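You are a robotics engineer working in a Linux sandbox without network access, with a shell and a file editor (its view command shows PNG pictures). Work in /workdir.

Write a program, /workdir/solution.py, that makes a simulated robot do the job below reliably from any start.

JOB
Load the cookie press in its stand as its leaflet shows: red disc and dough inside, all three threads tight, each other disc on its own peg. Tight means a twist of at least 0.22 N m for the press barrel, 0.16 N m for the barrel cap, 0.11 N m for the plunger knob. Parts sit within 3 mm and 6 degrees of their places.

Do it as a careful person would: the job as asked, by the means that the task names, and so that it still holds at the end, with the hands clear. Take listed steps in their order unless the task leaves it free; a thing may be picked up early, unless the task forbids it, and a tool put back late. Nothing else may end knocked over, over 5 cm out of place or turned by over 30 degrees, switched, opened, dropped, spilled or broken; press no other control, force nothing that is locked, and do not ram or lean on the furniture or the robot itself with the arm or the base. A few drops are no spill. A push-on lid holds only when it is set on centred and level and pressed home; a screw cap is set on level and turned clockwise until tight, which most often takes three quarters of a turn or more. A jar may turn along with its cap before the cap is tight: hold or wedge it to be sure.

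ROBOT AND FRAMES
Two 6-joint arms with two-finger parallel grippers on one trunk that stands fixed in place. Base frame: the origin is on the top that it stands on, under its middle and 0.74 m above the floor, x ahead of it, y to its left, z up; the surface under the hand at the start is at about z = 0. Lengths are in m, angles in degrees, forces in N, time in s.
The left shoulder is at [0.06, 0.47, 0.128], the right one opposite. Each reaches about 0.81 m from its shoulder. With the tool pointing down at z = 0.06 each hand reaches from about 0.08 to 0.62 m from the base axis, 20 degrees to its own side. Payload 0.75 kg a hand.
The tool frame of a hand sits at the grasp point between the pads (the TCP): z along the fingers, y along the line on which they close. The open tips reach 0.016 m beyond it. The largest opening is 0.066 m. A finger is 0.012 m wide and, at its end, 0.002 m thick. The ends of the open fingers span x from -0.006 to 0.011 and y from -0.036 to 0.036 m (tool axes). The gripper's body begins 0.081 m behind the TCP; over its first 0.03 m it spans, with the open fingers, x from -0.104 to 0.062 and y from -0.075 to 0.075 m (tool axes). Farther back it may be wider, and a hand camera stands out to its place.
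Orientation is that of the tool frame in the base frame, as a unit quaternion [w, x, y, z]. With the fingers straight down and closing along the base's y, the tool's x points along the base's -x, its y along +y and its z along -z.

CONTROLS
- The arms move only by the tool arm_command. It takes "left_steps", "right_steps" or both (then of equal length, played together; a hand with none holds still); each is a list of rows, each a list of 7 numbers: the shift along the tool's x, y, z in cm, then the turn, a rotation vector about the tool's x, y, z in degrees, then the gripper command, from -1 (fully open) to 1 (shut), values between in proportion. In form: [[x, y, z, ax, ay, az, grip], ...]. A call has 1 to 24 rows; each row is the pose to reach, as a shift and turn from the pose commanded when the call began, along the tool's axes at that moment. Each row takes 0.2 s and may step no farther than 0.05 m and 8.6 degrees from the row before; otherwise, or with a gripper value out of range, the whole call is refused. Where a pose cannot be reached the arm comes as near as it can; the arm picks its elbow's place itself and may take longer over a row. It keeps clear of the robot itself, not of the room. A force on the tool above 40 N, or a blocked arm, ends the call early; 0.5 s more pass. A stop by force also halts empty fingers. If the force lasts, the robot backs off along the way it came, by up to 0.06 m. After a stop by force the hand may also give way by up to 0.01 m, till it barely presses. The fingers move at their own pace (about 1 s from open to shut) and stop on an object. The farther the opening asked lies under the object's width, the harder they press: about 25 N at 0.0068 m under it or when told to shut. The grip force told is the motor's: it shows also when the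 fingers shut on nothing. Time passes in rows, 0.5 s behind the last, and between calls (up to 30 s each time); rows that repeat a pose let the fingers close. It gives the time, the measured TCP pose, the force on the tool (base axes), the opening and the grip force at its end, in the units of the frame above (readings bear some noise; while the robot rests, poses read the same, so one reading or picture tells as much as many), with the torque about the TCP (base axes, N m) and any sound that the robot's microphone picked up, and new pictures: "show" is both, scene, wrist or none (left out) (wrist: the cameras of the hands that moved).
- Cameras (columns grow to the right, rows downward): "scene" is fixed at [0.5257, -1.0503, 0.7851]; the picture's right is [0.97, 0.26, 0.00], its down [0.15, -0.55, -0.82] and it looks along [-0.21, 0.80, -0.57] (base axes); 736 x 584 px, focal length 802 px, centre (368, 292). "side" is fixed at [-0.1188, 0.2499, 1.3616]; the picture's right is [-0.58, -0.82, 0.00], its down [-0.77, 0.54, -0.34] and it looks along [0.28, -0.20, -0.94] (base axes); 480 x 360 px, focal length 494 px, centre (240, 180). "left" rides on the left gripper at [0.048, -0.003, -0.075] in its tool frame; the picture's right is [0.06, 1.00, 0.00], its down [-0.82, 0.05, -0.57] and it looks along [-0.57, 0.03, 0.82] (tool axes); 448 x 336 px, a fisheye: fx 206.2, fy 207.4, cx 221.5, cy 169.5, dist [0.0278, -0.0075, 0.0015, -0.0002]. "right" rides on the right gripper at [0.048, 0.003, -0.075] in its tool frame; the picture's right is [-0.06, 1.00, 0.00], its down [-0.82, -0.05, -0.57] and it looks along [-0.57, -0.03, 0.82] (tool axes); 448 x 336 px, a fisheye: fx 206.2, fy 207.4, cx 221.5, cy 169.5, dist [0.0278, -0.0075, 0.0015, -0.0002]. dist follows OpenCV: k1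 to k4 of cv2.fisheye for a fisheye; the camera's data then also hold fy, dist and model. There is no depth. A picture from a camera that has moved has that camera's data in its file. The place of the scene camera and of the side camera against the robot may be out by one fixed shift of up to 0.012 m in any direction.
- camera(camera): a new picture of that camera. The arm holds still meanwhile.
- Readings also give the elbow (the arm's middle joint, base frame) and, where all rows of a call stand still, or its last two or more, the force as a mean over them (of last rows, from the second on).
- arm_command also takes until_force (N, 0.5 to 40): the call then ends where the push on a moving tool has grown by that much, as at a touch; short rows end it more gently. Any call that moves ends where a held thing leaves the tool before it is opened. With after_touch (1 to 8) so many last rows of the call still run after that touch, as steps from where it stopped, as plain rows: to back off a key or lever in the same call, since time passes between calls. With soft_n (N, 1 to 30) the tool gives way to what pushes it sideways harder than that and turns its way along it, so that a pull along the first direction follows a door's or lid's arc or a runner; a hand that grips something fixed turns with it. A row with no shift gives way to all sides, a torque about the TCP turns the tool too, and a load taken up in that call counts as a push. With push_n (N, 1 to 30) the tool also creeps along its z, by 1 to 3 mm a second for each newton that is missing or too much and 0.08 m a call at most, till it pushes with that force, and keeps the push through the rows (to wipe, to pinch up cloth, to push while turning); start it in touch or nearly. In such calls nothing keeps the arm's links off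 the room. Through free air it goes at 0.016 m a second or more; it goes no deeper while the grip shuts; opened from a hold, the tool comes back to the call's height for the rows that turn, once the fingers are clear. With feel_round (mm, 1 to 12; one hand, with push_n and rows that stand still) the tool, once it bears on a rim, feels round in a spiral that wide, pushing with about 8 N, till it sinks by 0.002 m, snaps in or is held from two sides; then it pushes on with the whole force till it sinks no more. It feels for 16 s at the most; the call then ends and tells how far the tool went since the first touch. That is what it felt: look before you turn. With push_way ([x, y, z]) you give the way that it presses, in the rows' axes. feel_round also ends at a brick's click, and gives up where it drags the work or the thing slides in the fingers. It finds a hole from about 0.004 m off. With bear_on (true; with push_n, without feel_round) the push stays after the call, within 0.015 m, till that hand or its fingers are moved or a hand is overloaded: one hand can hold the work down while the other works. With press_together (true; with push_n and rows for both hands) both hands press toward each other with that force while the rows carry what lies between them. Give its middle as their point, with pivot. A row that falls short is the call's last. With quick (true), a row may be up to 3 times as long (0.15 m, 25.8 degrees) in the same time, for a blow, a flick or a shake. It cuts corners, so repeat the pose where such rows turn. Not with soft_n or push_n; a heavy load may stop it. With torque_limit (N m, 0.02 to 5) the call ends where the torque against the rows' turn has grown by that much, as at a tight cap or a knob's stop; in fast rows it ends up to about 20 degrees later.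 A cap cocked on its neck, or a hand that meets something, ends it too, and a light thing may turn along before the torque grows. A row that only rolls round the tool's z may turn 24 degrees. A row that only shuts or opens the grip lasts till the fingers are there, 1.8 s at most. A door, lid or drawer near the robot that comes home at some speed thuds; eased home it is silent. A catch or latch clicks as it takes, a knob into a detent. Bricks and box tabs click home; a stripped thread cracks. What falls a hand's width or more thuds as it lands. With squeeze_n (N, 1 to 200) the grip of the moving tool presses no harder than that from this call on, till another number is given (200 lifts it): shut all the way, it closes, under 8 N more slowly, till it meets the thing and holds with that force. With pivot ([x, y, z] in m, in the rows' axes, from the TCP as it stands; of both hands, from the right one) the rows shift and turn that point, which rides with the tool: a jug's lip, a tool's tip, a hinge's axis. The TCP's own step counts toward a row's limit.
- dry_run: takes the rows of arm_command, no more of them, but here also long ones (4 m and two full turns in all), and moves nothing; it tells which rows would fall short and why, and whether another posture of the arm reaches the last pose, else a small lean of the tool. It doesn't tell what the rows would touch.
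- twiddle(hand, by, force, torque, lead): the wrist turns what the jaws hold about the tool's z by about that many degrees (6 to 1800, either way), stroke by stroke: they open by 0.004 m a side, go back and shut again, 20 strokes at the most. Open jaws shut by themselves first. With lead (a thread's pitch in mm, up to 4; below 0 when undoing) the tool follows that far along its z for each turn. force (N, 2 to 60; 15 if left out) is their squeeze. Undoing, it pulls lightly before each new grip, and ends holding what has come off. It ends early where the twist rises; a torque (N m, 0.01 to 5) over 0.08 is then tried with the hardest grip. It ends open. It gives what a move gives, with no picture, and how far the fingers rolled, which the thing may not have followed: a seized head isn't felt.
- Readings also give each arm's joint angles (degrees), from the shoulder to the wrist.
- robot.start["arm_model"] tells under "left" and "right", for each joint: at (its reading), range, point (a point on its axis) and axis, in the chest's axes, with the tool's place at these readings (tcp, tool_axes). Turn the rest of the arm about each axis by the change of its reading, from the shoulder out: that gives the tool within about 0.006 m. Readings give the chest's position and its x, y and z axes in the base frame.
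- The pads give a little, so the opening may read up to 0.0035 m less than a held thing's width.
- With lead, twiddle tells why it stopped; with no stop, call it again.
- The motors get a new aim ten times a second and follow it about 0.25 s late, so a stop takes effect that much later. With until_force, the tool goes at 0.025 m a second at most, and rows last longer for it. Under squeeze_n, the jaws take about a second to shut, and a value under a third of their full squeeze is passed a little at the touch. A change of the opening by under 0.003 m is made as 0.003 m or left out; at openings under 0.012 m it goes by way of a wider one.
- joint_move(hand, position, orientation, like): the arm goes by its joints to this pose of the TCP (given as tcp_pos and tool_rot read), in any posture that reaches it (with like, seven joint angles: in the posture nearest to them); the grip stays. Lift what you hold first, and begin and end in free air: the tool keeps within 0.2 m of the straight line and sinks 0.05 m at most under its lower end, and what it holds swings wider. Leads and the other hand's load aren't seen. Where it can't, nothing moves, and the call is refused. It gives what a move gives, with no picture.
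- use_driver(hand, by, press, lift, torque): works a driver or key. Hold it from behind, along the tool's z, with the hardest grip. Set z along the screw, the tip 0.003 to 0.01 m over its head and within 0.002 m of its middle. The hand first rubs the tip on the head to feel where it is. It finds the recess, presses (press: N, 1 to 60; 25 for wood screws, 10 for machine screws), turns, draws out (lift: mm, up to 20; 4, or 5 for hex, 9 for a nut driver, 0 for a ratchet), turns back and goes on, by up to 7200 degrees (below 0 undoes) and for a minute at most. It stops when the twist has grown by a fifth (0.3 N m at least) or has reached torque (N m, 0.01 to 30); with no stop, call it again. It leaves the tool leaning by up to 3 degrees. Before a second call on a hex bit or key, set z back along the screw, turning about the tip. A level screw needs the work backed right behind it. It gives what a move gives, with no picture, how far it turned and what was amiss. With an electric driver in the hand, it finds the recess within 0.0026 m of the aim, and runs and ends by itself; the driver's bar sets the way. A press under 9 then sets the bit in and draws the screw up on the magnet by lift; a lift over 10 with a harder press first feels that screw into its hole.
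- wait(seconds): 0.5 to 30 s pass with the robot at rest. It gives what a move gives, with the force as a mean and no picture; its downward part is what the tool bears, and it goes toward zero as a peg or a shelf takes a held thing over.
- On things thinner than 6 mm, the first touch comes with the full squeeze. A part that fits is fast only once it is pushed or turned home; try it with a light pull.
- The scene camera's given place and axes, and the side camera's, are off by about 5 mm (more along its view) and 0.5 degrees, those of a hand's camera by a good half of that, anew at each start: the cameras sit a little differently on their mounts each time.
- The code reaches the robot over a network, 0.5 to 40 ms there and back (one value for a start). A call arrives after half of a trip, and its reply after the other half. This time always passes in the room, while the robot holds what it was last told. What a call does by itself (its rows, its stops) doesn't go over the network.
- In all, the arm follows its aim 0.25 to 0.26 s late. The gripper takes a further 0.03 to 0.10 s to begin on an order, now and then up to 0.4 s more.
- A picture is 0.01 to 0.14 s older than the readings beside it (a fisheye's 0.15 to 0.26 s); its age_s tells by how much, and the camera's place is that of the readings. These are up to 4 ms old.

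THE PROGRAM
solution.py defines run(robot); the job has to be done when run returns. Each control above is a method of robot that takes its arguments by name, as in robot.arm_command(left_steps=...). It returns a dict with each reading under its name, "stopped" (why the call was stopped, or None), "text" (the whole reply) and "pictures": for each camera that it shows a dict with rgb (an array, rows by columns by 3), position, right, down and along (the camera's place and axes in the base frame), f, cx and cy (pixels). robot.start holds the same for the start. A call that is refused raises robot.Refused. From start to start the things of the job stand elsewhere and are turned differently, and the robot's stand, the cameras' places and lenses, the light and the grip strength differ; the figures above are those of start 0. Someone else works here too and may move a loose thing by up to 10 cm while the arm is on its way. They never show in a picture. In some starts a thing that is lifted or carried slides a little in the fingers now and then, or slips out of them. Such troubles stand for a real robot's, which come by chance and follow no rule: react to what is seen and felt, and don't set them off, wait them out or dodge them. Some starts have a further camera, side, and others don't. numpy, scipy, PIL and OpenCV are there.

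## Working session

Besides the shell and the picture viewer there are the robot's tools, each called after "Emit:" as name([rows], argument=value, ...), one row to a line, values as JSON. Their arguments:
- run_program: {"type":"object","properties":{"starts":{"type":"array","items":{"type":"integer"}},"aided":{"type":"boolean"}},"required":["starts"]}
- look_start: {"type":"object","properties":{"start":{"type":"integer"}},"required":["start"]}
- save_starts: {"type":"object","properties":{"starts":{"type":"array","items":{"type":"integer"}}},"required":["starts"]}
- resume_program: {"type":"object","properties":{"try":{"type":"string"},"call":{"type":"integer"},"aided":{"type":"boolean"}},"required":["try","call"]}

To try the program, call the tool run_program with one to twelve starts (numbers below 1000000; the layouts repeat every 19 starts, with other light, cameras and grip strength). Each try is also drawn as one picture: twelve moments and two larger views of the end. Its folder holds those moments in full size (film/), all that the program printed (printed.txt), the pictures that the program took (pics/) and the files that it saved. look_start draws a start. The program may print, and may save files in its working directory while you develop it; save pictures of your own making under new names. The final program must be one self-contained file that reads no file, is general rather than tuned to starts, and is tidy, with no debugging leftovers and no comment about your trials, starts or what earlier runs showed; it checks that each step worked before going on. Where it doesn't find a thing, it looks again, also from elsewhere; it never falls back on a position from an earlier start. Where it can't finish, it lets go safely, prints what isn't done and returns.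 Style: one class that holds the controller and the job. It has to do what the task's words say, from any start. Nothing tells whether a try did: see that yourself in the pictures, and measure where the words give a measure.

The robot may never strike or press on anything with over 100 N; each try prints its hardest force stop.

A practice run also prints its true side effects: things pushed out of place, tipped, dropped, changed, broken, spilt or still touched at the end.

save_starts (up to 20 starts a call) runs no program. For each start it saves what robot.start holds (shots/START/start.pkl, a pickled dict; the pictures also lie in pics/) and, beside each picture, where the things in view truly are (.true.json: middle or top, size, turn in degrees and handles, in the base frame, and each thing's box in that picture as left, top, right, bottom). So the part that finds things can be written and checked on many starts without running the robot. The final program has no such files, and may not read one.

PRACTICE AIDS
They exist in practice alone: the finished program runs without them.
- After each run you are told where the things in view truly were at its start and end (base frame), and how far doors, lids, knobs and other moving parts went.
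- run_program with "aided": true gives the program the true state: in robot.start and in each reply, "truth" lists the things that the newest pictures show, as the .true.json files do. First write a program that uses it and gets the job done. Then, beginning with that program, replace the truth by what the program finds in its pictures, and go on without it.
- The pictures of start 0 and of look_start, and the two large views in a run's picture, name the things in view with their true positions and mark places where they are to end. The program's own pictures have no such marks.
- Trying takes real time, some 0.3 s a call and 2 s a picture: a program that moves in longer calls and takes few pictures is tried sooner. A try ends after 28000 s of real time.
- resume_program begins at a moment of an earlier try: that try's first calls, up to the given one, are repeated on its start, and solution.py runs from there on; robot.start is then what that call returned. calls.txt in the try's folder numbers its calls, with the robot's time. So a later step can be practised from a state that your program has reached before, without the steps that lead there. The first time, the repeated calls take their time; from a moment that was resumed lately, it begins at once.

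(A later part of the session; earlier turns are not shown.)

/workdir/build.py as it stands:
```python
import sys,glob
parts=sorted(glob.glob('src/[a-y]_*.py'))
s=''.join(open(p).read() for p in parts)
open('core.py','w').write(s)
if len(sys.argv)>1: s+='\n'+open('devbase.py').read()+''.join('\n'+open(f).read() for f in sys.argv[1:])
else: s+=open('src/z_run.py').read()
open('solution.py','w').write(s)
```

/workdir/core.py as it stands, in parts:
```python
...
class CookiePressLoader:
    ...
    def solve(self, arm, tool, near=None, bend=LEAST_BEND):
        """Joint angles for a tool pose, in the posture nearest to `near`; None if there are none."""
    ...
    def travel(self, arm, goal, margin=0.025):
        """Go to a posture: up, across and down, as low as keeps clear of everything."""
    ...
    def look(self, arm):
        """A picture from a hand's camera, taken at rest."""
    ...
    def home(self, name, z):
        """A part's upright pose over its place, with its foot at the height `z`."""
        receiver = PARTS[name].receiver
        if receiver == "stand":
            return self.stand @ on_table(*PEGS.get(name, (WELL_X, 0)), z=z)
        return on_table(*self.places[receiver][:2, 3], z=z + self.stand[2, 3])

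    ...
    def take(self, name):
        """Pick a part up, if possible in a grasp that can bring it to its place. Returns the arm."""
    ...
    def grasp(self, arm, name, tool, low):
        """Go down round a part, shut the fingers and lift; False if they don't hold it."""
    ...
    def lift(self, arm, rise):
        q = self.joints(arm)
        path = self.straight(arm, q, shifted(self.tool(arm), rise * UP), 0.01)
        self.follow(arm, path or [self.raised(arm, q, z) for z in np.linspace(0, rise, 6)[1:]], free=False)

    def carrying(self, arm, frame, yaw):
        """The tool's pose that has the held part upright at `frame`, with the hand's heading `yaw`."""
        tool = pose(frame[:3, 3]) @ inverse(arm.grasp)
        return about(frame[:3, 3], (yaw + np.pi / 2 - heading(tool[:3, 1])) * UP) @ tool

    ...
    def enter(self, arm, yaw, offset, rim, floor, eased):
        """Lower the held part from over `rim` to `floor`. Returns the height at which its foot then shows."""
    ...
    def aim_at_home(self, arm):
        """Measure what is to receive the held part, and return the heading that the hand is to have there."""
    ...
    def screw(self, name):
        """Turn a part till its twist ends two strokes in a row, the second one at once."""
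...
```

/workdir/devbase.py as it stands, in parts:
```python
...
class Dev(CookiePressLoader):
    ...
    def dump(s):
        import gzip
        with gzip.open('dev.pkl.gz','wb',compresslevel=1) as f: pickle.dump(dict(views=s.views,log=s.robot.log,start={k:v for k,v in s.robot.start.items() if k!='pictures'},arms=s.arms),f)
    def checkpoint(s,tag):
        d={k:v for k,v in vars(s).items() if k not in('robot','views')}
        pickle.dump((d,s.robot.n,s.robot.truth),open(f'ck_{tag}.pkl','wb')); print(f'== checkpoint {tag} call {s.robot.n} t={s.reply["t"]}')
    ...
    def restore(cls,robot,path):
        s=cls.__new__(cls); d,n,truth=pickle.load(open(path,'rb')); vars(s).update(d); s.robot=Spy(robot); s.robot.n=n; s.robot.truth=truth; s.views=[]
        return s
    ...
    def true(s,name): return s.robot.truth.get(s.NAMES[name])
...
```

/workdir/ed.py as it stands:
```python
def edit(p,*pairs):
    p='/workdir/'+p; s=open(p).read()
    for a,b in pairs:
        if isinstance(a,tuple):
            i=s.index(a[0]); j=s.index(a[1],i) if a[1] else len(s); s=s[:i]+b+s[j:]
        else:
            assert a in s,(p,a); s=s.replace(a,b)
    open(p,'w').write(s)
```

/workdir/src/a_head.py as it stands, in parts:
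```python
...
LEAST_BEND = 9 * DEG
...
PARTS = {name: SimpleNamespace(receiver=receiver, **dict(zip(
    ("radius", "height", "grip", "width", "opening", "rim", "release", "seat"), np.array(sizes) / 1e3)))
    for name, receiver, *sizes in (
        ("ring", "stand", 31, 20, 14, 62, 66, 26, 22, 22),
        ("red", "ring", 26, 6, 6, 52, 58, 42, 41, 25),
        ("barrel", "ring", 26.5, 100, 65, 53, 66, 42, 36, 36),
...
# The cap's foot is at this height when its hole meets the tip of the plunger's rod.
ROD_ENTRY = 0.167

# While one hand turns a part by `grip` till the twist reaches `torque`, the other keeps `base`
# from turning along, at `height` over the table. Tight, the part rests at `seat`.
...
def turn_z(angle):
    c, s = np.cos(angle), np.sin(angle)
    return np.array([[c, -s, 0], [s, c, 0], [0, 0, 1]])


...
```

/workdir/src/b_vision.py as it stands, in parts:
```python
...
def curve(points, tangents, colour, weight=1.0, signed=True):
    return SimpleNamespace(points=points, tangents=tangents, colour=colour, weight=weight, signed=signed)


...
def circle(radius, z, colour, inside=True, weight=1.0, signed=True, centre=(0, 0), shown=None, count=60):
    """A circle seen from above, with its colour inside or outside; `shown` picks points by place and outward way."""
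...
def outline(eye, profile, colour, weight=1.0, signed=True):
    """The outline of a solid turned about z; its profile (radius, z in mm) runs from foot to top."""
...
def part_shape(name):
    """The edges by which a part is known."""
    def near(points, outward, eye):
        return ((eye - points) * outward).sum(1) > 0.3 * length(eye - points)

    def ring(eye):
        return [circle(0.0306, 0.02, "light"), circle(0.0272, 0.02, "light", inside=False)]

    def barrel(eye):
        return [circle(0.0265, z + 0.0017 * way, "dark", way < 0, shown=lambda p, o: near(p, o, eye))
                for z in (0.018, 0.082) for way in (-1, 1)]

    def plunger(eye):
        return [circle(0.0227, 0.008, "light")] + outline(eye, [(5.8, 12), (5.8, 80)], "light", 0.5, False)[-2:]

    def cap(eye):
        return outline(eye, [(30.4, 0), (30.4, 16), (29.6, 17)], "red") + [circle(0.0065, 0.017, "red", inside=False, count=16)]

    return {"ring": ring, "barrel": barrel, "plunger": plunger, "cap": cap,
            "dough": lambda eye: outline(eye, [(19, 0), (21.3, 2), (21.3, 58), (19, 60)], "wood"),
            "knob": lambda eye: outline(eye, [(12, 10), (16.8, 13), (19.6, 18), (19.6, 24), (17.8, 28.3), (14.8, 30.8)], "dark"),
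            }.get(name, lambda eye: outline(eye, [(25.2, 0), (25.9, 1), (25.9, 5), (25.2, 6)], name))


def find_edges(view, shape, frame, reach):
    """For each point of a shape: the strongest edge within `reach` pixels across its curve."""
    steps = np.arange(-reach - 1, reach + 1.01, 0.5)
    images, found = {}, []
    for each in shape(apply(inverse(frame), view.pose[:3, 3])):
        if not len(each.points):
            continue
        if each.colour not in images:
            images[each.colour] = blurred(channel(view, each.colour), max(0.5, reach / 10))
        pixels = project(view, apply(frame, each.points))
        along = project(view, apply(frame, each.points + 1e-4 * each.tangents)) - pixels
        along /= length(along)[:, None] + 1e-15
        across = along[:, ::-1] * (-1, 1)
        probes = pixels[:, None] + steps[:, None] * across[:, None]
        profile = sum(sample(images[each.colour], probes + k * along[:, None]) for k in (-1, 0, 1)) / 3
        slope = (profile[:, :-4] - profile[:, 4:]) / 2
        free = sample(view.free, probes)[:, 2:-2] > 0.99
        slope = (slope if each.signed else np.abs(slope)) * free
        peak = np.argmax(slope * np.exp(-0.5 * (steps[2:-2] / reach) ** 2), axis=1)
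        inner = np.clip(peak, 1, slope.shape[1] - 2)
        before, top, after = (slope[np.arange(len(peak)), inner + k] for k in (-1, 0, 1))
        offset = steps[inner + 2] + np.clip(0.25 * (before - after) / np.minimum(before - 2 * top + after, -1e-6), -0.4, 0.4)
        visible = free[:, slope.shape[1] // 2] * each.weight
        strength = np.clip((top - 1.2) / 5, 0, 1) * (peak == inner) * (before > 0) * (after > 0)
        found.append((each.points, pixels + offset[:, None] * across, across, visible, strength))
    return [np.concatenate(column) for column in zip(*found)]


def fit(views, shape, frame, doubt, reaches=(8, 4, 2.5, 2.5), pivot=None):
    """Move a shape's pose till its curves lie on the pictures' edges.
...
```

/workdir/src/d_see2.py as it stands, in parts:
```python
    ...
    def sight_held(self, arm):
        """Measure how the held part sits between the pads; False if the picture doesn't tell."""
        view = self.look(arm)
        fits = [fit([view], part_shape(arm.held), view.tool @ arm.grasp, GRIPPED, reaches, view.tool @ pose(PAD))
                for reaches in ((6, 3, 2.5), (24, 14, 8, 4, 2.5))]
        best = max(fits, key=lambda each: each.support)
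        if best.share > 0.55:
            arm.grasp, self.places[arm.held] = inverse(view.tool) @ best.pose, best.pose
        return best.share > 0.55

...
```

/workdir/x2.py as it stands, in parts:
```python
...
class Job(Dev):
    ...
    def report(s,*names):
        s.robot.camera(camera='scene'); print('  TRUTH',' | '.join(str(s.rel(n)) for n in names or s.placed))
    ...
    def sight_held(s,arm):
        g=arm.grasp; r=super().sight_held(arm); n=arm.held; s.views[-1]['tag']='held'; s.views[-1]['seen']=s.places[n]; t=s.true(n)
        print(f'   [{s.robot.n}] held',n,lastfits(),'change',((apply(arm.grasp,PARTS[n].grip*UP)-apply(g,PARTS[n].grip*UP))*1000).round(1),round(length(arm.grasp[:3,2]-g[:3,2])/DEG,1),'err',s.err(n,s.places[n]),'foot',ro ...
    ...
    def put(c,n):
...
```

```bash
cd /workdir && ls runs | tr '\n' ' '; grep -l -i knob runs/0[23]*/printed.txt runs/04[01]*/printed.txt | tr '\n' ' '; echo; for f in $(grep -l -i "knob" runs/03*/printed.txt); do echo "## $f"; grep -i -v "^ *\[" $f | cut -c1-200 | head -14; done | head -120
```

```text
002_start0 003_start0 004_start3 005_start3 006_start0 007_start0 008_start0 009_start0 010_start0 011_start0 012_start0 013_start0 014_start0 015_start0 016_start0 017_start0 018_start0 019_start0 020_start0 021_start0 022_start0 023_start0 024_start0 025_start0 026_start0 027_start0 028_start0 029_start0 030_start0 031_start0 032_start0 033_start0 034_start0 035_start0 036_start0 037_start0 038_start0 039_start0 040_start0 041_start0 042_start1 042_start2 042_start3 042_start4 042_start5 042_start6 043_start0 044_start0 045_start0 046_start0 047_start0 048_start0 049_start0 050_start0 runs/030_start0/printed.txt runs/031_start0/printed.txt runs/032_start0/printed.txt runs/033_start0/printed.txt runs/034_start0/printed.txt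 runs/036_start0/printed.txt runs/037_start0/printed.txt runs/039_start0/printed.txt runs/040_start0/printed.txt 
## runs/030_start0/printed.txt
at [566] t=585.7 tcp [269.6 -70.   91. ] z-axis [  5.8 -55.8] F [-1.5, 2.8, 0.9] M [-0.04, 0.0, 0.01] gap 66.0 gf 0.1 stop None
shut [569] t=588.3 tcp [268.5 -71.   90.7] z-axis [  5.7 -55.8] F [-2.2, 4.4, 1.5] M [0.0, -0.03, 0.01] gap 51.7 gf 24.5 stop None
held l q6 -20.9 lag [-0.23 -0.14  0.19] M [-0.06, -0.06, 0.0] F [-1.7, 3.3, 1.7] | r q6 1.1 lag [ 0.18 -0.11 -0.15] M [0.02, 0.13, 0.02] F [1.3, 0.0, -0.3] | cap -47 0.119 barrel -86 0.031
2 l q6 -20.9 lag [-0.23 -0.14  0.19] M [0.0, 0.08, -0.14] F [-1.0, 1.9, 1.9] | r q6 1.3 lag [ 0.16 -0.35  1.65] M [0.07, -0.1, 0.2] F [0.4, -2.0, -0.1] | cap -47 0.12 barrel -86 0.031
4 l q6 -20.9 lag [-0.24 -0.14  0.19] M [-0.05, 0.0, -0.22] F [-1.2, 4.5, 1.2] | r q6 3.2 lag [ 0.14 -0.14  1.75] M [-0.08, 0.07, 0.27] F [0.7, -1.7, 0.4] | cap -49 0.119 barrel -86 0.031
6 l q6 -20.9 lag [-0.24 -0.14  0.19] M [0.02, 0.07, -0.21] F [-1.8, 4.9, 2.7] | r q6 5.3 lag [0.26 0.01 1.65] M [-0.1, 0.1, 0.22] F [0.6, -0.6, -1.1] | cap -50 0.119 barrel -86 0.031
8 l q6 -20.8 lag [-0.24 -0.13  0.09] M [0.04, -0.02, -0.27] F [-0.8, 2.5, 1.8] | r q6 6.9 lag [ 0.25 -0.25  2.05] M [0.06, -0.06, 0.29] F [0.1, -3.6, -0.1] | cap -52 0.119 barrel -86 0.031
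10 l q6 -20.8 lag [-0.24 -0.13  0.09] M [-0.02, 0.0, -0.27] F [-0.5, 3.8, 1.6] | r q6 8.8 lag [ 0.17 -0.24  2.15] M [-0.01, -0.05, 0.32] F [0.5, -1.8, 0.0] | cap -53 0.119 barrel -86 0.031
12 l q6 -20.8 lag [-0.33 -0.13  0.09] M [0.01, -0.02, -0.18] F [-2.5, 3.3, 1.9] | r q6 11.4 lag [0.14 0.05 1.55] M [0.06, -0.03, 0.2] F [1.1, -1.3, -0.2] | cap -54 0.119 barrel -86 0.031
clear l q6 -20.4 lag [-0.7  -0.24  0.38] M [0.09, -0.02, 0.0] F [1.2, -1.9, -1.3] | r q6 1.5 lag [ 0.21  0.24 -0.02] M [0.05, -0.08, 0.0] F [2.6, 0.8, 1.0] | cap -54 0.119 barrel -86 0.031
knob seen [-1.61  0.17 -0.59] 0.91
above [610] t=625.5 tcp [387.6 128.3  53. ] z-axis [ 16.7 -17.3] F [1.0, 0.0, -1.8] M [0.07, 0.03, -0.04] gap 55.8 gf 0.0 stop None
at [611] t=626.8 tcp [388.  127.1  30. ] z-axis [ 16.8 -17.5] F [-1.2, -0.3, 0.8] M [0.06, 0.03, 0.02] gap 55.8 gf 0.0 stop None
shut [612] t=628.5 tcp [387.9 127.2  29.8] z-axis [ 16.8 -17.4] F [-0.9, -0.6, 2.6] M [0.01, -0.12, 0.01] gap 38.4 gf 24.5 stop None
## runs/031_start0/printed.txt
at [653] t=664.7 tcp [268.5 -71.  158.4] z-axis [  5.8 -56.8] F [1.3, -2.2, -1.0] M [0.08, -0.05, 0.02] gap 40.5 gf 0.0 stop None
shut [656] t=667.6 tcp [269.  -70.4 159.6] z-axis [  5.7 -56.8] F [0.2, -0.3, 0.1] M [-0.02, 0.06, 0.0] gap 11.1 gf 24.5 stop None
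shut q6 -143.7 lag 0.0 Mz 0.03 Fz 0.9 z 209.3 gap 38.2 | knob -96 0.177 t1 | plunger 33 0.092 t1 | cap -54 0.119 t0
 q6 -107.8 lag 0.1 Mz 0.05 Fz 6.7 z 206.3 gap 38.2 | knob -132 0.174 t1 | plunger 32 0.089 t1 | cap -53 0.119 t0
 q6 -72.2 lag 0.5 Mz 0.02 Fz 8.4 z 206.2 gap 38.2 | knob -168 0.174 t1 | plunger 30 0.089 t1 | cap -53 0.119 t0
 q6 -35.7 lag 0.0 Mz 0.02 Fz 6.4 z 205.8 gap 38.2 | knob 156 0.174 t1 | plunger 29 0.089 t1 | cap -52 0.119 t0
 q6 0.1 lag 0.2 Mz 0.03 Fz 10.6 z 205.0 gap 38.2 | knob 120 0.173 t1 | plunger 29 0.088 t1 | cap -52 0.119 t0
 q6 36.2 lag 0.1 Mz 0.02 Fz 9.3 z 205.0 gap 38.2 | knob 84 0.173 t0 | plunger 28 0.088 t0 | cap -52 0.119 t0
 q6 71.7 lag 0.6 Mz 0.01 Fz 7.7 z 205.1 gap 38.2 | knob 48 0.174 t0 | plunger 28 0.089 t0 | cap -52 0.119 t0
 q6 108.2 lag 0.1 Mz 0.04 Fz 9.1 z 204.7 gap 38.2 | knob 11 0.173 t0 | plunger 28 0.088 t0 | cap -53 0.119 t0
 q6 143.9 lag 0.4 Mz 0.03 Fz 7.2 z 204.7 gap 38.2 | knob -24 0.173 t0 | plunger 28 0.089 t0 | cap -53 0.119 t0
shut q6 -143.8 lag 0.1 Mz 0.01 Fz 0.1 z 208.3 gap 38.4 | knob -24 0.177 t0 | plunger 28 0.092 t0 | cap -52 0.119 t0
 q6 -108.3 lag 0.6 Mz 0.04 Fz 5.8 z 206.2 gap 38.4 | knob -60 0.175 t0 | plunger 28 0.09 t0 | cap -53 0.119 t0
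 q6 -72.0 lag 0.3 Mz 0.04 Fz 7.4 z 205.9 gap 38.4 | knob -96 0.174 t0 | plunger 28 0.09 t0 | cap -53 0.119 t0
## runs/032_start0/printed.txt
shut q6 -143.5 lag 0.1 Mz -0.02 Fz -0.5 z 207.2 gap 38.5 | knob 120 0.176 t1 | plunger 29 0.093 t1
 q6 -47.6 lag 0.2 Mz 0.01 Fz 0.0 z 208.2 gap 38.5 | knob 25 0.177 t1 | plunger 29 0.094 t1
 q6 48.4 lag 0.2 Mz 0.06 Fz -4.5 z 209.0 gap 38.5 | knob -71 0.178 t1 | plunger 29 0.096 t1
 q6 144.3 lag 0.3 Mz -0.02 Fz -4.8 z 210.3 gap 38.5 | knob -167 0.179 t0 | plunger 29 0.098 t0
shut q6 -143.9 lag -0.0 Mz -0.01 Fz -0.3 z 206.5 gap 38.2 | knob -167 0.177 t1 | plunger 30 0.096 t1
 q6 -48.2 lag 0.3 Mz 0.01 Fz -1.6 z 206.3 gap 38.2 | knob 98 0.177 t0 | plunger 29 0.096 t0
 q6 47.4 lag 0.7 Mz 0.06 Fz -0.3 z 205.9 gap 38.2 | knob 2 0.177 t1 | plunger 29 0.096 t0
 q6 143.6 lag 0.5 Mz 0.05 Fz -2.4 z 205.7 gap 38.2 | knob -94 0.176 t1 | plunger 29 0.096 t1
shut q6 -143.5 lag -0.2 Mz -0.02 Fz 0.0 z 206.7 gap 38.2 | knob -94 0.176 t0 | plunger 29 0.095 t0
 q6 -47.9 lag 0.2 Mz 0.02 Fz 0.0 z 207.3 gap 38.2 | knob 171 0.177 t1 | plunger 29 0.096 t1
 q6 47.8 lag 0.5 Mz 0.06 Fz 0.1 z 207.3 gap 38.2 | knob 75 0.177 t1 | plunger 29 0.097 t1
 q6 143.8 lag 0.5 Mz 0.04 Fz 0.6 z 207.8 gap 38.2 | knob -21 0.177 t0 | plunger 29 0.097 t0
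shut q6 -143.6 lag -0.1 Mz 0.01 Fz 1.7 z 205.1 gap 38.5 | knob -21 0.175 t1 | plunger 29 0.095 t1
 q6 -48.1 lag 0.4 Mz 0.02 Fz -0.2 z 204.7 gap 38.5 | knob -117 0.175 t1 | plunger 29 0.095 t1
## runs/033_start0/printed.txt
held lag [0.8 1.  1.5 0.9 0.8 1.2] Mz 0.113 Fsum [ 1.  1.  0.  0.  1. -0.] z 205.1 knob -133 0.175 plunger -18 0.096 dough -139 0.031 barrel -83 0.031
held fast lag [0.7 1.2 0.7] Mz 0.11 Fsum [-0.  1.  1.] z 205.4 knob -154 0.175 plunger -40 0.097 dough -139 0.031 barrel -83 0.031
free lag [0.4 0.4 0.3 0.4] Mz 0.01 Fsum [-3. -2. -3. -4.] z 205.8 knob -166 0.176 plunger -52 0.097 dough -139 0.031 barrel -84 0.031
press 2 lag [0.2 0.3 0.2 0.5] Mz 0.03 Fsum [0. 1. 0. 2.] z 200.6 knob -177 0.168 plunger -62 0.09 dough -140 0.03 barrel -84 0.031
   + held lag [1.1 1.  0.6 0.3 0.4] Mz 0.062 Fsum [3. 4. 2. 0. 1.] z 200.5 knob 168 0.168 plunger -77 0.09 dough -141 0.03 barrel -85 0.031
press 4 lag [0.4 0.3 0.2 0.6] Mz 0.015 Fsum [1. 1. 1. 2.] z 199.9 knob 157 0.167 plunger -89 0.089 dough -142 0.03 barrel -86 0.031
   + held lag [ 2.4  1.9  1.8  0.4 -0. ] Mz 0.168 Fsum [ 3.  4.  4.  4. -1.] z 200.6 knob 141 0.167 plunger -105 0.089 dough -143 0.03 barrel -86 0.031
press 6 lag [0.5 0.6 0.7 0.5] Mz 0.048 Fsum [8. 8. 8. 7.] z 198.9 knob 130 0.167 plunger -115 0.088 dough -144 0.03 barrel -87 0.031
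   + held lag [ 2.2  0.2  0.3 -0.   0.5] Mz 0.06 Fsum [ 8.  7. 11.  3.  3.] z 196.3 knob 115 0.165 plunger -130 0.086 dough -146 0.029 barrel -87 0.031
press 8 lag [0.8 0.4 0.8 0.7] Mz 0.045 Fsum [13. 12. 11. 12.] z 197.3 knob 104 0.166 plunger -141 0.088 dough -147 0.03 barrel -87 0.031
   + held lag [0.9 0.8 0.7 0.8 0.6] Mz 0.036 Fsum [1. 4. 4. 1. 5.] z 196.7 knob 89 0.166 plunger -157 0.087 dough -148 0.029 barrel -87 0.031
press 11 lag [0.6 0.8 0.8 0.7] Mz 0.035 Fsum [8. 5. 7. 4.] z 197.3 knob 77 0.167 plunger -168 0.088 dough -149 0.03 barrel -87 0.031
   + held lag [0.5 0.7 0.5 0.7 0.6] Mz 0.018 Fsum [0. 1. 8. 4. 4.] z 196.2 knob 62 0.166 plunger 176 0.088 dough -150 0.029 barrel -88 0.031
## runs/034_start0/printed.txt
free lag [0.1 0.4 0.6 0.2 0.2 0.4] 0.28 Mz -0.015 F [-0. -1. -1.] gap 0.0301 0.1 knob -129 0.186 t1 plunger -15 0.107 t1
depth 0.014 lag [0.9 1.  1.2 0.9 0.8 0.9] 0.91 Mz 0.117 F [ 1.  2. -1.] gap 0.0109 25.4 knob -146 0.184 t1 plunger -32 0.106 t1
depth 0.01 lag [0.7 1.1 1.1 1.3 1.1 1.1] 1.03 Mz 0.108 F [-0.  2. -0.] gap 0.0109 25.2 knob -164 0.184 t1 plunger -49 0.106 t1
depth 0.005 lag [0.2 0.2 0.5 0.3 0.6 0.8] 0.4 Mz 0.02 F [-1.  1.  1.] gap 0.0093 25.0 knob 178 0.186 t1 plunger -67 0.108 t1
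depth 0 lag [0.8 1.1 0.7 0.6 0.6 0.7] 0.71 Mz 0.098 F [-1.  1. -0.] gap 0.0079 25.1 knob 160 0.185 t1 plunger -86 0.107 t1
depth -0.006 lag [1.2 0.8 0.6 0.7 0.9 0.7] 0.78 Mz 0.083 F [ 0.  2. -0.] gap 0.0073 24.6 knob 142 0.185 t1 plunger -104 0.106 t1
depth -0.012 lag [1.3 1.  1.  0.8 1.1 1. ] 1.0 Mz 0.112 F [0. 1. 1.] gap 0.0063 24.9 knob 125 0.185 t2 plunger -121 0.106 t2
depth -0.02 lag [1.1 1.3 0.9 1.3 1.2 1. ] 1.1 Mz 0.133 F [0. 1. 0.] gap 0.0046 25.3 knob 107 0.184 t3 plunger -139 0.106 t3
depth -0.028 lag [1.3 1.5 1.5 1.8 1.3 1.2] 1.4 Mz 0.158 F [1. 2. 3.] gap 0.0029 24.8 knob 89 0.184 t3 plunger -152 0.106 t3
cock 2.5 0.7 lag [1.1 0.9 1.  1.2 1.1 1.3] 1.06 Mz 0.118 F [1. 1. 1.] gap 0.0111 25.2 knob 71 0.183 t4 plunger -170 0.105 t4 barrel -89 0.031 t1
cock 5.0 1.1 lag [0.6 1.2 1.3 0.5 0.5 0.9] 0.8 Mz 0.07 F [1. 1. 1.] gap 0.0102 25.2 knob 53 0.183 t4 plunger 172 0.105 t4 barrel -97 0.031 t1
cock 7.5 2.2 lag [0.6 0.8 0.7 1.3 1.1 1.1] 0.9 Mz 0.073 F [-0.  1. -0.] gap 0.009 24.9 knob 35 0.183 t5 plunger 154 0.104 t5 barrel -112 0.031 t1
cock 10.0 3.4 lag [0.8 0.4 1.  0.9 0.8 1.1] 0.8 Mz 0.077 F [-1.  1.  0.] gap 0.0089 24.8 knob 18 0.182 t6 plunger 137 0.104 t6 barrel -130 0.031 t3
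## runs/036_start0/printed.txt
depth 0.012 gap0 0.0109 lag [1.1 1.1 1.3 1.1 0.8 1.2 1.  1.1] 1.05 Mz 0.101 F [-1.  0.  2.] gap 0.0109 25.2 knob -142 0.183 t1 plunger -28 0.104 t1 barrel -84 0.031 t0
      rod in tool [ 4.54  0.33 11.05] [0.5, -1.8, 0.2]
depth 0.008 gap0 0.0109 lag [0.8 0.8 0.8 1.2 0.9 0.6 0.9 1.2] 0.93 Mz 0.111 F [ 1.  2. -2.] gap 0.0111 24.8 knob -174 0.182 t0 plunger -59 0.104 t0 barrel -84 0.031 t2
      rod in tool [ 2.73  0.57 11.05] [0.2, -1.2, -0.1]
depth 0.006 gap0 0.0103 lag [0.7 0.6 0.5 1.3 0.9 1.  1.  1.1] 0.86 Mz 0.094 F [-0.  1. -4.] gap 0.0085 24.5 knob 157 0.186 t1 plunger -85 0.108 t1 barrel -84 0.031 t1
      rod in tool [ 5.96  0.02 -0.22] [0.5, -1.1, 2.4]
depth 0.004 gap0 0.0109 lag [1.  1.  1.1 1.2 1.  1.  0.4 0.5] 0.92 Mz 0.086 F [ 1.  2. -3.] gap 0.0103 25.3 knob 125 0.186 t1 plunger -117 0.108 t1 barrel -86 0.031 t1
      rod in tool [5.25 0.66 3.56] [1.5, -3.2, 0.4]
depth -0.016 gap0 0.0053 lag [0.8 1.2 1.5 1.1 0.9 1.  1.1 1.2] 1.05 Mz 0.119 F [-1.  1.  3.] gap 0.0046 24.9 knob 95 0.183 t0 plunger -147 0.105 t0 barrel -86 0.031 t1
      rod in tool [  3.17  -0.3  -19.99] [1.4, -1.9, -0.2]
depth -0.024 gap0 0.0039 lag [0.9 0.9 1.4 1.8 1.4 1.9 1.9 2. ] 1.48 Mz 0.188 F [-1. -2.  3.] gap 0.0037 24.8 knob 65 0.183 t1 plunger -177 0.105 t2 barrel -87 0.031 t0
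      rod in tool [  3.17   0.54 -24.93] [0.3, 0.2, 0.4]
depth -0.028 gap0 0.0032 lag [1.1 1.1 1.1 1.2 1.2 1.2 0.8 1.2] 1.14 Mz 0.13 F [0. 0. 0.] gap 0.0025 24.4 knob 35 0.186 t1 plunger 154 0.107 t1 barrel -89 0.031 t2
      rod in tool [  2.69   0.35 -30.11] [0.3, -4.7, 0.4]
## runs/037_start0/printed.txt
  back lag [-0.8 -0.8 -1.1 -1. ] -0.89 Mz -0.098 F [1. 2. 2.] gap 0.0013 25.5 knob -106 0.196 t1 plunger 8 0.118 t1 barrel -83 0.031 t0
  back lag [-1.  -1.1 -0.8 -0.8] -0.89 Mz -0.12 F [2. 2. 1.] gap 0.0012 24.8 knob -100 0.197 t2 plunger 10 0.119 t1 barrel -83 0.031 t0
  back lag [-1.  -0.6 -0.6 -0.5] -0.64 Mz -0.075 F [0. 2. 0.] gap 0.0012 24.9 knob -93 0.198 t2 plunger 10 0.12 t1 barrel -83 0.031 t0
  on lag [0.6 0.7 0.9 0.7] 0.76 Mz 0.055 F [1. 1. 1.] gap 0.0012 25.5 knob -98 0.199 t1 plunger 10 0.12 t1 barrel -83 0.031 t0
  on lag [1.  0.7 1.  0.8] 0.91 Mz 0.082 F [0. 0. 1.] gap 0.0012 25.2 knob -104 0.199 t1 plunger 8 0.121 t1 barrel -84 0.031 t1
  on lag [1.  1.  0.9 0.9] 0.98 Mz 0.12 F [-0. -1. -1.] gap 0.0011 25.3 knob -110 0.2 t1 plunger 3 0.121 t1 barrel -88 0.031 t1
depth -0.034 gap0 0.0013 lag [1.2 1.2 1.2 0.9 0.9 1.2 1.3 0.8] 1.12 Mz 0.139 F [-0.  0. -0.] gap 0.0004 24.8 knob -142 0.201 t1 plunger -24 0.122 t1 barrel -115 0.032 t1
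      rod in tool [  6.65   0.36 -39.31] [-0.2, -2.9, -3.0] [-0.13, -0.14, -0.12]
  back lag [-0.5 -1.  -1.  -1.1] -0.87 Mz -0.122 F [-1.  1. -1.] gap 0.0003 25.0 knob -138 0.201 t1 plunger -20 0.123 t1 barrel -113 0.032 t2
  back lag [-1.2 -1.4 -1.3 -1.3] -1.27 Mz -0.162 F [-0.  3.  0.] gap 0.0001 24.7 knob -132 0.201 t1 plunger -16 0.123 t1 barrel -109 0.032 t2
  back lag [-1.3 -1.2 -1.  -0.9] -1.07 Mz -0.15 F [-1.  2. -0.] gap 0.0001 24.6 knob -126 0.201 t1 plunger -16 0.123 t1 barrel -109 0.033 t2
  back lag [-0.8 -1.  -0.5 -0.7] -0.72 Mz -0.08 F [-0.  3.  0.] gap 0.0001 25.0 knob -119 0.201 t1 plunger -16 0.123 t1 barrel -109 0.033 t2
  on lag [0.7 1.  0.9 0.9] 0.91 Mz 0.092 F [0. 3. 1.] gap 0.0001 24.3 knob -134 0.201 t1 plunger -20 0.123 t1 barrel -112 0.033 t1
  on lag [1.1 0.7 1.  0.5] 0.86 Mz 0.11 F [0. 4. 1.] gap 0.0 23.6 knob -150 0.201 t1 plunger -36 0.123 t1 barrel -126 0.033 t2
## runs/039_start0/printed.txt
press 0 side 0 alone lag [0.4 0.5 0.6 0.5] 0.46 Mz -0.007 F [-0.  1. -2.] gap 0.0301 0.0 knob -123 0.171 t0 plunger -9 0.092 t0 barrel -84 0.031 t0
      held lag [0.9 0.7 1.1 1.1 1.2 1.2 1.  0.7] 0.95 Mz 0.091 F [-0.  1. -3.] gap 0.0109 24.8 knob -146 0.172 t0 plunger -32 0.093 t0 barrel -84 0.031 t0
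        L [0.2, -0.1, 2.8]
press 0.003 side 0 alone lag [0.2 0.5 0.3 0.2] 0.27 Mz 0.008 F [1. 2. 1.] gap 0.0298 0.0 knob -158 0.168 t0 plunger -44 0.09 t0 barrel -84 0.031 t0
      held lag [1.  0.7 1.  1.1 1.2 0.9 1.2 0.9] 0.97 Mz 0.081 F [ 1.  2. -1.] gap 0.0109 24.9 knob 178 0.169 t0 plunger -67 0.09 t0 barrel -84 0.031 t0
        L [0.5, -0.5, 1.9]
press 0.003 side 0.004 alone lag [0.4 0.4 0.5 0.5] 0.44 Mz 0.023 F [2. 1. 1.] gap 0.03 0.0 knob 166 0.169 t1 plunger -79 0.09 t1 barrel -85 0.031 t0
      held lag [1.3 1.  1.  0.9 1.  1.3 1.4 1.3] 1.14 Mz 0.095 F [2. 1. 1.] gap 0.0109 24.9 knob 143 0.169 t1 plunger -101 0.091 t1 barrel -85 0.031 t1
        L [1.2, -1.9, -0.1]
press 0.003 side 0.008 alone lag [0.6 0.5 0.4 0.4] 0.5 Mz 0.002 F [3. 2. 2.] gap 0.0298 0.0 knob 129 0.169 t1 plunger -114 0.091 t1 barrel -85 0.031 t1
      held lag [1.1 0.9 1.  1.2 1.1 1.2 0.9 1.2] 1.1 Mz 0.105 F [2. 2. 0.] gap 0.0109 24.8 knob 106 0.17 t1 plunger -137 0.091 t1 barrel -85 0.031 t1
        L [0.8, -2.1, 0.0]
press 0.006 side 0 alone lag [0.5 0.7 0.5 0.7] 0.64 Mz 0.018 F [2. 3. 4.] gap 0.03 0.0 knob 94 0.168 t1 plunger -149 0.089 t1 barrel -85 0.031 t0
      held lag [0.9 1.2 0.6 0.7 0.7 0.8 0.5 0.9] 0.83 Mz 0.085 F [1. 1. 3.] gap 0.0109 25.4 knob 71 0.168 t1 plunger -173 0.09 t1 barrel -85 0.031 t0
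```

```bash
cd /workdir && tail -22 runs/030_start0/printed.txt | cut -c1-220; echo; cut -c1-220 runs/041_start0/printed.txt | tail -40; echo; grep -n -i -B1 -A3 "offset\|off " runs/040_start0/printed.txt | cut -c1-200 | head -40
```

```text
8 l q6 -20.8 lag [-0.24 -0.13  0.09] M [0.04, -0.02, -0.27] F [-0.8, 2.5, 1.8] | r q6 6.9 lag [ 0.25 -0.25  2.05] M [0.06, -0.06, 0.29] F [0.1, -3.6, -0.1] | cap -52 0.119 barrel -86 0.031
10 l q6 -20.8 lag [-0.24 -0.13  0.09] M [-0.02, 0.0, -0.27] F [-0.5, 3.8, 1.6] | r q6 8.8 lag [ 0.17 -0.24  2.15] M [-0.01, -0.05, 0.32] F [0.5, -1.8, 0.0] | cap -53 0.119 barrel -86 0.031
12 l q6 -20.8 lag [-0.33 -0.13  0.09] M [0.01, -0.02, -0.18] F [-2.5, 3.3, 1.9] | r q6 11.4 lag [0.14 0.05 1.55] M [0.06, -0.03, 0.2] F [1.1, -1.3, -0.2] | cap -54 0.119 barrel -86 0.031
clear l q6 -20.4 lag [-0.7  -0.24  0.38] M [0.09, -0.02, 0.0] F [1.2, -1.9, -1.3] | r q6 1.5 lag [ 0.21  0.24 -0.02] M [0.05, -0.08, 0.0] F [2.6, 0.8, 1.0] | cap -54 0.119 barrel -86 0.031
knob seen [-1.61  0.17 -0.59] 0.91
above [610] t=625.5 tcp [387.6 128.3  53. ] z-axis [ 16.7 -17.3] F [1.0, 0.0, -1.8] M [0.07, 0.03, -0.04] gap 55.8 gf 0.0 stop None
at [611] t=626.8 tcp [388.  127.1  30. ] z-axis [ 16.8 -17.5] F [-1.2, -0.3, 0.8] M [0.06, 0.03, 0.02] gap 55.8 gf 0.0 stop None
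[ 0.01 -0.49 -1.68]
shut [612] t=628.5 tcp [387.9 127.2  29.8] z-axis [ 16.8 -17.4] F [-0.9, -0.6, 2.6] M [0.01, -0.12, 0.01] gap 38.4 gf 24.5 stop None
lifted [613] t=629.8 tcp [387.3 127.4  81.1] z-axis [ 16.9 -17.6] F [0.2, -0.9, -2.1] M [-0.04, -0.08, 0.0] gap 38.4 gf 25.1 stop None
in hand [ 1.24 -1.43  0.  ] tool-frame foot [13.01  1.02 25.89] was [12.3   0.08 27.26] 0.84 30
   true foot [389.  127.   51.5] believed [387.78 126.91  51.71] tilt 0
     t=642.9 true mid in tool [ 6.6   0.93 12.2 ] believed [ 5.75  0.02 13.21] tilt 0 yaw -97.0 gap 38.5
== checkpoint knob call 631 t=643.9
 [632] t=645.3 tcp [268.9 -80.1 205.3] z-axis [  8.6 -22.9] F [2.2, -5.5, 2.6] M [0.13, 0.03, -0.03] gap 38.5 gf 24.8 stop None
   truth knob {'centre': [0.271, -0.08, 0.192], 'yaw': -97.0, 'tilt': 1, 'foot_top_z': [0.176, 0.208]}
   truth plunger {'centre': [0.271, -0.081, 0.136], 'yaw': 33.0, 'tilt': 1, 'foot_top_z': [0.09, 0.181]}
open [636] t=648.0 tcp [269.  -80.1 204.8] z-axis [  8.7 -23.1] F [1.1, -2.1, -0.2] M [-0.06, -0.06, -0.01] gap 55.5 gf 0.1 stop None
clear [637] t=649.3 tcp [269.5 -79.9 253.7] z-axis [  8.7 -23.4] F [-2.8, 4.6, -3.0] M [-0.07, -0.07, 0.03] gap 55.5 gf 0.1 stop None
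   truth knob {'centre': [0.271, -0.081, 0.192], 'yaw': -97.0, 'tilt': 0, 'foot_top_z': [0.177, 0.208]}
   truth plunger {'centre': [0.271, -0.081, 0.136], 'yaw': 33.0, 'tilt': 0, 'foot_top_z': [0.091, 0.181]}
== checkpoint knobon call 640 t=650.3

0 0.2 None turned 23.4 Mz 0.06 Fz -3.2 rel -114 0.093
0 0.15 None turned 22.8 Mz 0.15 Fz -3.2 rel -115 0.093
0 0.12 None turned 23.0 Mz 0.08 Fz -2.8 rel -115 0.093
   [861 arm_command t=948.0] stopped in row 4 (right hand): the torque grew by the amount asked; the commanded pose is now the measured one
0 0.09 stopped in row 4 (right hand): the torque grew by the amount asked; the commanded pose is now the measured one turned 10.6 Mz -0.11 Fz 1.0 rel -114 0.094
   [864 arm_command t=950.0] stopped in row 3 (right hand): the torque grew by the amount asked; the commanded pose is now the measured one
0 0.06 stopped in row 3 (right hand): the torque grew by the amount asked; the commanded pose is now the measured one turned 1.8 Mz -0.07 Fz 1.4 rel -114 0.093
0.006 0.2 None turned 23.2 Mz 0.07 Fz 10.0 rel -124 0.087
   [887 arm_command t=976.7] stopped in row 5 (right hand): the torque grew by the amount asked; the commanded pose is now the measured one
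0.006 0.15 stopped in row 5 (right hand): the torque grew by the amount asked; the commanded pose is now the measured one turned 14.3 Mz -0.09 Fz 2.2 rel -129 0.088
   [890 arm_command t=978.6] stopped in row 3 (right hand): the torque grew by the amount asked; the commanded pose is now the measured one
0.006 0.12 stopped in row 3 (right hand): the torque grew by the amount asked; the commanded pose is now the measured one turned 2.4 Mz -0.1 Fz 2.0 rel -129 0.089
   [893 arm_command t=980.5] stopped in row 3 (right hand): the torque grew by the amount asked; the commanded pose is now the measured one
0.006 0.09 stopped in row 3 (right hand): the torque grew by the amount asked; the commanded pose is now the measured one turned 1.8 Mz -0.08 Fz 2.0 rel -129 0.089
   [896 arm_command t=982.4] stopped in row 3 (right hand): the torque grew by the amount asked; the commanded pose is now the measured one
0.006 0.06 stopped in row 3 (right hand): the torque grew by the amount asked; the commanded pose is now the measured one turned 1.5 Mz -0.1 Fz 2.3 rel -129 0.089
0.01 0.2 None turned 23.1 Mz 0.1 Fz -1.7 rel -129 0.09
0.01 0.15 None turned 22.8 Mz 0.09 Fz -2.1 rel -129 0.09
0.01 0.12 None turned 23.0 Mz 0.11 Fz -2.1 rel -129 0.091
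   [926 arm_command t=1015.4] stopped in row 3 (right hand): the torque grew by the amount asked; the commanded pose is now the measured one
0.01 0.09 stopped in row 3 (right hand): the torque grew by the amount asked; the commanded pose is now the measured one turned 2.9 Mz -0.05 Fz 2.1 rel -129 0.091
   [929 arm_command t=1017.2] stopped in row 3 (right hand): the torque grew by the amount asked; the commanded pose is now the measured one
0.01 0.06 stopped in row 3 (right hand): the torque grew by the amount asked; the commanded pose is now the measured one turned 1.5 Mz -0.05 Fz -0.2 rel -129 0.091
```

```bash
cd /workdir && python3 - <<'E'
from ed import edit
edit('src/b_vision.py',
(('    def plunger(eye):','    def cap(eye):'),'''    def plunger(eye):
        return [circle(0.023, 0.007, "light")] + outline(eye, [(5.8, 8), *ROD_TIP], "light", 0.5, False)

'''),
('''[(12, 10), (16.8, 13), (19.6, 18), (19.6, 24), (17.8, 28.3), (14.8, 30.8)]''','''[(10.3, 0), (10.4, 9), (18.3, 14), (19.8, 24), (15.6, 29.6)]'''),
('''[(19, 0), (21.3, 2), (21.3, 58), (19, 60)]''','''[(18, 0), (21.2, 2.5), (21.3, 57.5), (18, 60)]'''),
('def find_edges(','''def squashed(shape, way, share):
    """A shape pressed flatter by `share` along a unit vector."""
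    return lambda eye: [curve(each.points - share * np.outer(each.points @ way, way), each.tangents, each.colour)
                        for each in shape(eye)]


def find_edges('''))
edit('src/a_head.py',('''ROD_ENTRY = 0.167
''','''ROD_ENTRY = 0.167
ROD_TIP = [(5.8, 76.5), (3.5, 76.6), (3.5, 88.5)]
'''))
edit('src/d_see2.py',('''        view = self.look(arm)
        fits = [fit([view], part_shape(arm.held), view.tool @ arm.grasp''','''        view, shape = self.look(arm), part_shape(arm.held)
        if arm.held == "dough":
            shape = squashed(shape, arm.grasp[1, :3], max(0.99 - arm.gap / (2 * PARTS["dough"].radius), 0))
        fits = [fit([view], shape, view.tool @ arm.grasp'''))
E
cat > e5.py <<'E'
def run(robot):
    t0=time.time(); c=Job.restore(robot,'/workdir/runs/050_start0/ck_cap_tight.pkl')
    try:
        arm=c.take('knob'); c.sight_held(arm); yaw=c.aim_at_home(arm)
        c.travel(arm,c.solve(arm,c.carrying(arm,c.home('knob',0.206),yaw),bend=0.5*LEAST_BEND))
        c.yaw=yaw; c.checkpoint('hover')
        for off in ((0,5),(0,-4),(4,0),(-3.5,0),(0,3),(0,-2.5),(2,0),(0,0)):
            o=turn_z(yaw)@(*off,0)/1e3
            c.enter(arm,yaw,o,0.181,0.176,False); print('OFF',off,end=''); c.report('knob','plunger')
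            c.lift(arm,0.021); c.look(arm); c.report('knob','plunger')
            if c.true('plunger')['foot_top_z'][0]>0.1: break
    except Exception: traceback.print_exc(file=sys.stdout,chain=False); c.checkpoint('fail')
    c.dump(); print('real',time.time()-t0)
E
python3 build.py x2.py e5.py
```

```text
(no output)
```

Emit:
resume_program(try="050_start0", call=615, aided=true)

```text
start 0: the program ran to its end; ended at 837 s after 25 calls; force stops 0; side effects: press knob is still touched; picture: runs/051_start0/film.png
truly, at the start (base frame, m): press stand middle [0.207, -0.053, 0.028], turned 155.0 degrees; nose ring middle [0.43, 0.34, 0.01], turned -38.0 degrees; blue disc middle [0.234, -0.242, 0.016], turned -112.0 degrees; red disc middle [0.302, -0.269, 0.016], turned -112.0 degrees; green disc middle [0.371, -0.297, 0.016], turned -112.0 degrees; yellow disc middle [0.44, -0.324, 0.016], turned -112.0 degrees; chilled dough log middle [0.257, 0.248, 0.034], turned -75.0 degrees; press plunger middle [0.138, 0.116, 0.045], turned 68.0 degrees; press barrel middle [0.481, 0.205, 0.026], turned -3.0 degrees; barrel cap middle [0.26, 0.122, 0.009], turned 176.0 degrees; plunger knob middle [0.39, 0.127, 0.016], turned -73.0 degrees; white saucer middle [0.257, 0.248, 0.007], turned -75.0 degrees; ribbed drainer middle [0.337, -0.283, 0.007], turned -112.0 degrees; press leaflet middle [0.634, -0.03, 0.133], turned -90.0 degrees
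truly, at the end (base frame, m): press stand middle [0.208, -0.054, 0.028], turned 155.0 degrees; nose ring middle [0.455, -0.018, 0.031], turned 177.0 degrees; blue disc middle [0.234, -0.242, 0.016], turned -112.0 degrees; red disc middle [0.455, -0.014, 0.032], turned 68.0 degrees; green disc middle [0.371, -0.297, 0.016], turned -112.0 degrees; yellow disc middle [0.44, -0.324, 0.016], turned -112.0 degrees; chilled dough log middle [0.465, -0.148, 0.021], turned -156.0 degrees; press plunger middle [0.219, -0.149, 0.027], turned -87.0 degrees; press barrel middle [0.464, -0.066, 0.029], turned 172.0 degrees; barrel cap middle [0.323, 0.163, 0.009], turned 176.0 degrees; plunger knob middle [0.178, -0.103, 0.176], turned -103.0 degrees; sugar bee middle [0.305, -0.58, 0.038], turned 0.0 degrees; sugar bee middle [0.253, -0.58, 0.038], turned 0.0 degrees; cake pillar middle [0.357, -0.58, 0.05], turned -90.0 degrees; ribbed drainer middle [0.337, -0.283, 0.007], turned -112.0 degrees; sugar bee middle [0.305, -0.635, 0.038], turned 0.0 degrees
 plan knob 0.61 left lean 20
   [623] sight knob 0.85/53 0.85/53 err [-1.6  0.7 -0.5] tilt 0.0
   [626] sight knob 0.98/55 0.98/55 err [-1.4  0.9 -0.5] tilt 0.0
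   [635] held knob 1.00/41 1.00/40 change [ 1.4  0.8 -1.8] 0.5 err [-2.7  1.7  1.3] foot 59.8 tilt 0.8 1 F [0.2, 0.0, -1.8]
   [640] stand True 0.82/57 err [-1.4  1.5 -0.1] -0.1
   [640] sight cap 0.00/91 0.00/91 err None tilt None
Traceback (most recent call last):
  File "solution.py", line 1576, in run
    arm=c.take('knob'); c.sight_held(arm); yaw=c.aim_at_home(arm)
                                               ~~~~~~~~~~~~~^^^^^
  File "solution.py", line 1322, in aim_at_home
    raise Trouble(f"the {part.receiver} part is not in its place")
<run_path>.Trouble: the cap part is not in its place
== checkpoint fail call 640 t=836.6
real 30.782300233840942
```

```bash
cd /workdir && cat > e5.py <<'E'
def run(robot):
    t0=time.time(); c=Job.restore(robot,'/workdir/runs/050_start0/ck_barrel_tight.pkl')
    try:
        c.report()
        for n in ('dough','plunger','cap'): c.put(n)
        c.screw('cap'); c.checkpoint('cap_tight')
        arm=c.take('knob'); c.sight_held(arm); yaw=c.aim_at_home(arm)
        c.travel(arm,c.solve(arm,c.carrying(arm,c.home('knob',0.206),yaw),bend=0.5*LEAST_BEND))
        c.yaw=yaw; c.checkpoint('hover')
        for off in ((0,5),(0,-4),(4,0),(-3.5,0),(0,3),(0,-2.5),(2,0),(0,0)):
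            o=turn_z(yaw)@(*off,0)/1e3
            c.enter(arm,yaw,o,0.181,0.176,False); print('OFF',off,end=''); c.report('knob','plunger')
            c.lift(arm,0.021); c.look(arm); c.report('knob','plunger')
            if c.true('plunger')['foot_top_z'][0]>0.1: break
    except Exception: traceback.print_exc(file=sys.stdout,chain=False); c.checkpoint('fail')
    c.dump(); print('real',time.time()-t0)
E
python3 build.py x2.py e5.py
```

```text
(no output)
```

Emit:
resume_program(try="050_start0", call=415, aided=true)

```text
start 0: the program ran to its end; ended at 922 s after 349 calls; force stops 0; side effects: press knob is still touched; picture: runs/052_start0/film.png
truly, at the start (base frame, m): press stand middle [0.207, -0.053, 0.028], turned 155.0 degrees; nose ring middle [0.43, 0.34, 0.01], turned -38.0 degrees; blue disc middle [0.234, -0.242, 0.016], turned -112.0 degrees; red disc middle [0.302, -0.269, 0.016], turned -112.0 degrees; green disc middle [0.371, -0.297, 0.016], turned -112.0 degrees; yellow disc middle [0.44, -0.324, 0.016], turned -112.0 degrees; chilled dough log middle [0.257, 0.248, 0.034], turned -75.0 degrees; press plunger middle [0.138, 0.116, 0.045], turned 68.0 degrees; press barrel middle [0.481, 0.205, 0.026], turned -3.0 degrees; barrel cap middle [0.26, 0.122, 0.009], turned 176.0 degrees; plunger knob middle [0.39, 0.127, 0.016], turned -73.0 degrees; white saucer middle [0.257, 0.248, 0.007], turned -75.0 degrees; ribbed drainer middle [0.337, -0.283, 0.007], turned -112.0 degrees; press leaflet middle [0.634, -0.03, 0.133], turned -90.0 degrees
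truly, at the end (base frame, m): press stand middle [0.208, -0.053, 0.028], turned 155.0 degrees; nose ring middle [0.27, -0.083, 0.032], turned -96.0 degrees; blue disc middle [0.234, -0.242, 0.016], turned -112.0 degrees; red disc middle [0.271, -0.082, 0.028], turned -83.0 degrees; green disc middle [0.371, -0.297, 0.016], turned -112.0 degrees; yellow disc middle [0.44, -0.324, 0.016], turned -112.0 degrees; chilled dough log middle [0.27, -0.083, 0.061], turned 95.0 degrees; press plunger middle [0.27, -0.083, 0.157], turned 41.0 degrees; press barrel middle [0.27, -0.083, 0.081], turned -93.0 degrees; barrel cap middle [0.27, -0.083, 0.128], turned -15.0 degrees; plunger knob middle [0.27, -0.083, 0.213], turned -104.0 degrees; sugar bee middle [0.305, -0.58, 0.038], turned 0.0 degrees; sugar bee middle [0.253, -0.58, 0.038], turned 0.0 degrees; cake pillar middle [0.357, -0.58, 0.05], turned -90.0 degrees; ribbed drainer middle [0.337, -0.283, 0.007], turned -112.0 degrees; sugar bee middle [0.305, -0.635, 0.038], turned 0.0 degrees
z195 t1 y-103 | plunger [-0.9  1. ] z91 t0 y41
   [666] held knob 0.98/42 0.98/42 change [ 0.1  0.1 -0.2] 0.0 err [-1.5  2.   0.4] foot 191.9 tilt 0.1 1 F [3.0, -6.4, 1.9]
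   [676] held knob 1.00/42 1.00/42 change [-0.2 -0.3  0.2] 1.0 err [-1.5  1.5  0.5] foot 177.0 tilt 0.1 1 F [1.5, -5.0, 3.1]
OFF (4, 0)  TRUTH knob [-3.9  5.1] z176 t1 y-104 | plunger [-0.9  1. ] z87 t0 y41
  TRUTH knob [-4.3  6. ] z198 t1 y-104 | plunger [-0.9  1. ] z91 t0 y41
   [684] held knob 0.98/42 0.98/42 change [-0.   0.1 -0.4] 0.4 err [-1.8  1.8  0.6] foot 193.1 tilt 0.7 1 F [1.3, -4.0, 0.6]
   [692] held knob 1.00/42 1.00/42 change [ 0.1 -0.1  0.2] 0.2 err [-2.   1.8  0.8] foot 178.3 tilt 1.5 2 F [-0.2, -1.5, 0.1]
OFF (-3.5, 0)  TRUTH knob [ 1.3 -1.3] z177 t2 y-104 | plunger [-0.9  1. ] z88 t0 y41
  TRUTH knob [ 0.9 -0.4] z199 t2 y-104 | plunger [-0.9  1. ] z91 t0 y41
   [700] held knob 1.00/42 1.00/42 change [-0.2  0.1  0.1] 0.1 err [-1.6  1.5  0.3] foot 193.8 tilt 0.3 1 F [-1.3, 4.5, -2.9]
   [709] held knob 1.00/42 1.00/42 change [ 0.4 -0.1 -0. ] 0.1 err [-2.4  2.4 -0.2] foot 176.3 tilt 1.0 2 F [1.1, -5.2, 4.3]
OFF (0, 3)  TRUTH knob [-4.5 -0.7] z175 t2 y-103 | plunger [-0.9  1. ] z86 t0 y41
  TRUTH knob [-3.6 -0.3] z196 t1 y-104 | plunger [-0.9  1. ] z91 t0 y41
   [717] held knob 0.98/43 0.98/43 change [-0.1 -0.  -0.1] 0.1 err [-1.6  2.3 -0.2] foot 192.3 tilt 0.2 1 F [2.0, -5.6, 2.7]
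   [726] held knob 1.00/43 1.00/43 change [-0.3 -0.3  0.1] 0.3 err [-2.   1.6  0.3] foot 177.8 tilt 0.7 1 F [2.2, -4.8, 2.9]
OFF (0, -2.5)  TRUTH knob [0.5 2.7] z177 t1 y-103 | plunger [-0.9  1. ] z87 t0 y41
  TRUTH knob [0.5 2.7] z197 t1 y-103 | plunger [-0.9  1. ] z91 t0 y41
   [734] held knob 0.95/43 0.95/43 change [ 0.1  0.2 -0.2] 0.2 err [-2.   2.   0.2] foot 192.7 tilt 0.3 1 F [2.3, -5.3, 1.9]
   [742] held knob 1.00/41 1.00/41 change [-0.1  0.2  0.2] 1.2 err [-1.3  1.8  0.3] foot 178.8 tilt 0.6 0 F [1.0, -4.3, 3.3]
OFF (2, 0)  TRUTH knob [-1.7  2.8] z179 t0 y-104 | plunger [-0.9  1. ] z89 t0 y41
  TRUTH knob [-2.6  2.4] z202 t1 y-104 | plunger [-0.9  1. ] z91 t0 y41
   [750] held knob 1.00/41 0.97/41 change [ 0.3 -0.3 -0.3] 0.2 err [-2.2  2.4  0.6] foot 194.1 tilt 0.3 1 F [1.8, -6.0, 2.0]
   [759] held knob 0.95/42 0.95/42 change [-0.2  0.3  0. ] 1.0 err [-1.9  2.  -0. ] foot 176.5 tilt 0.3 0 F [1.2, -4.8, 1.5]
OFF (0, 0)  TRUTH knob [-0.9  1. ] z176 t0 y-104 | plunger [-0.9  1. ] z90 t0 y41
  TRUTH knob [-0.9  1. ] z198 t0 y-104 | plunger [-0.9  1. ] z112 t0 y41
real 511.70412397384644
```

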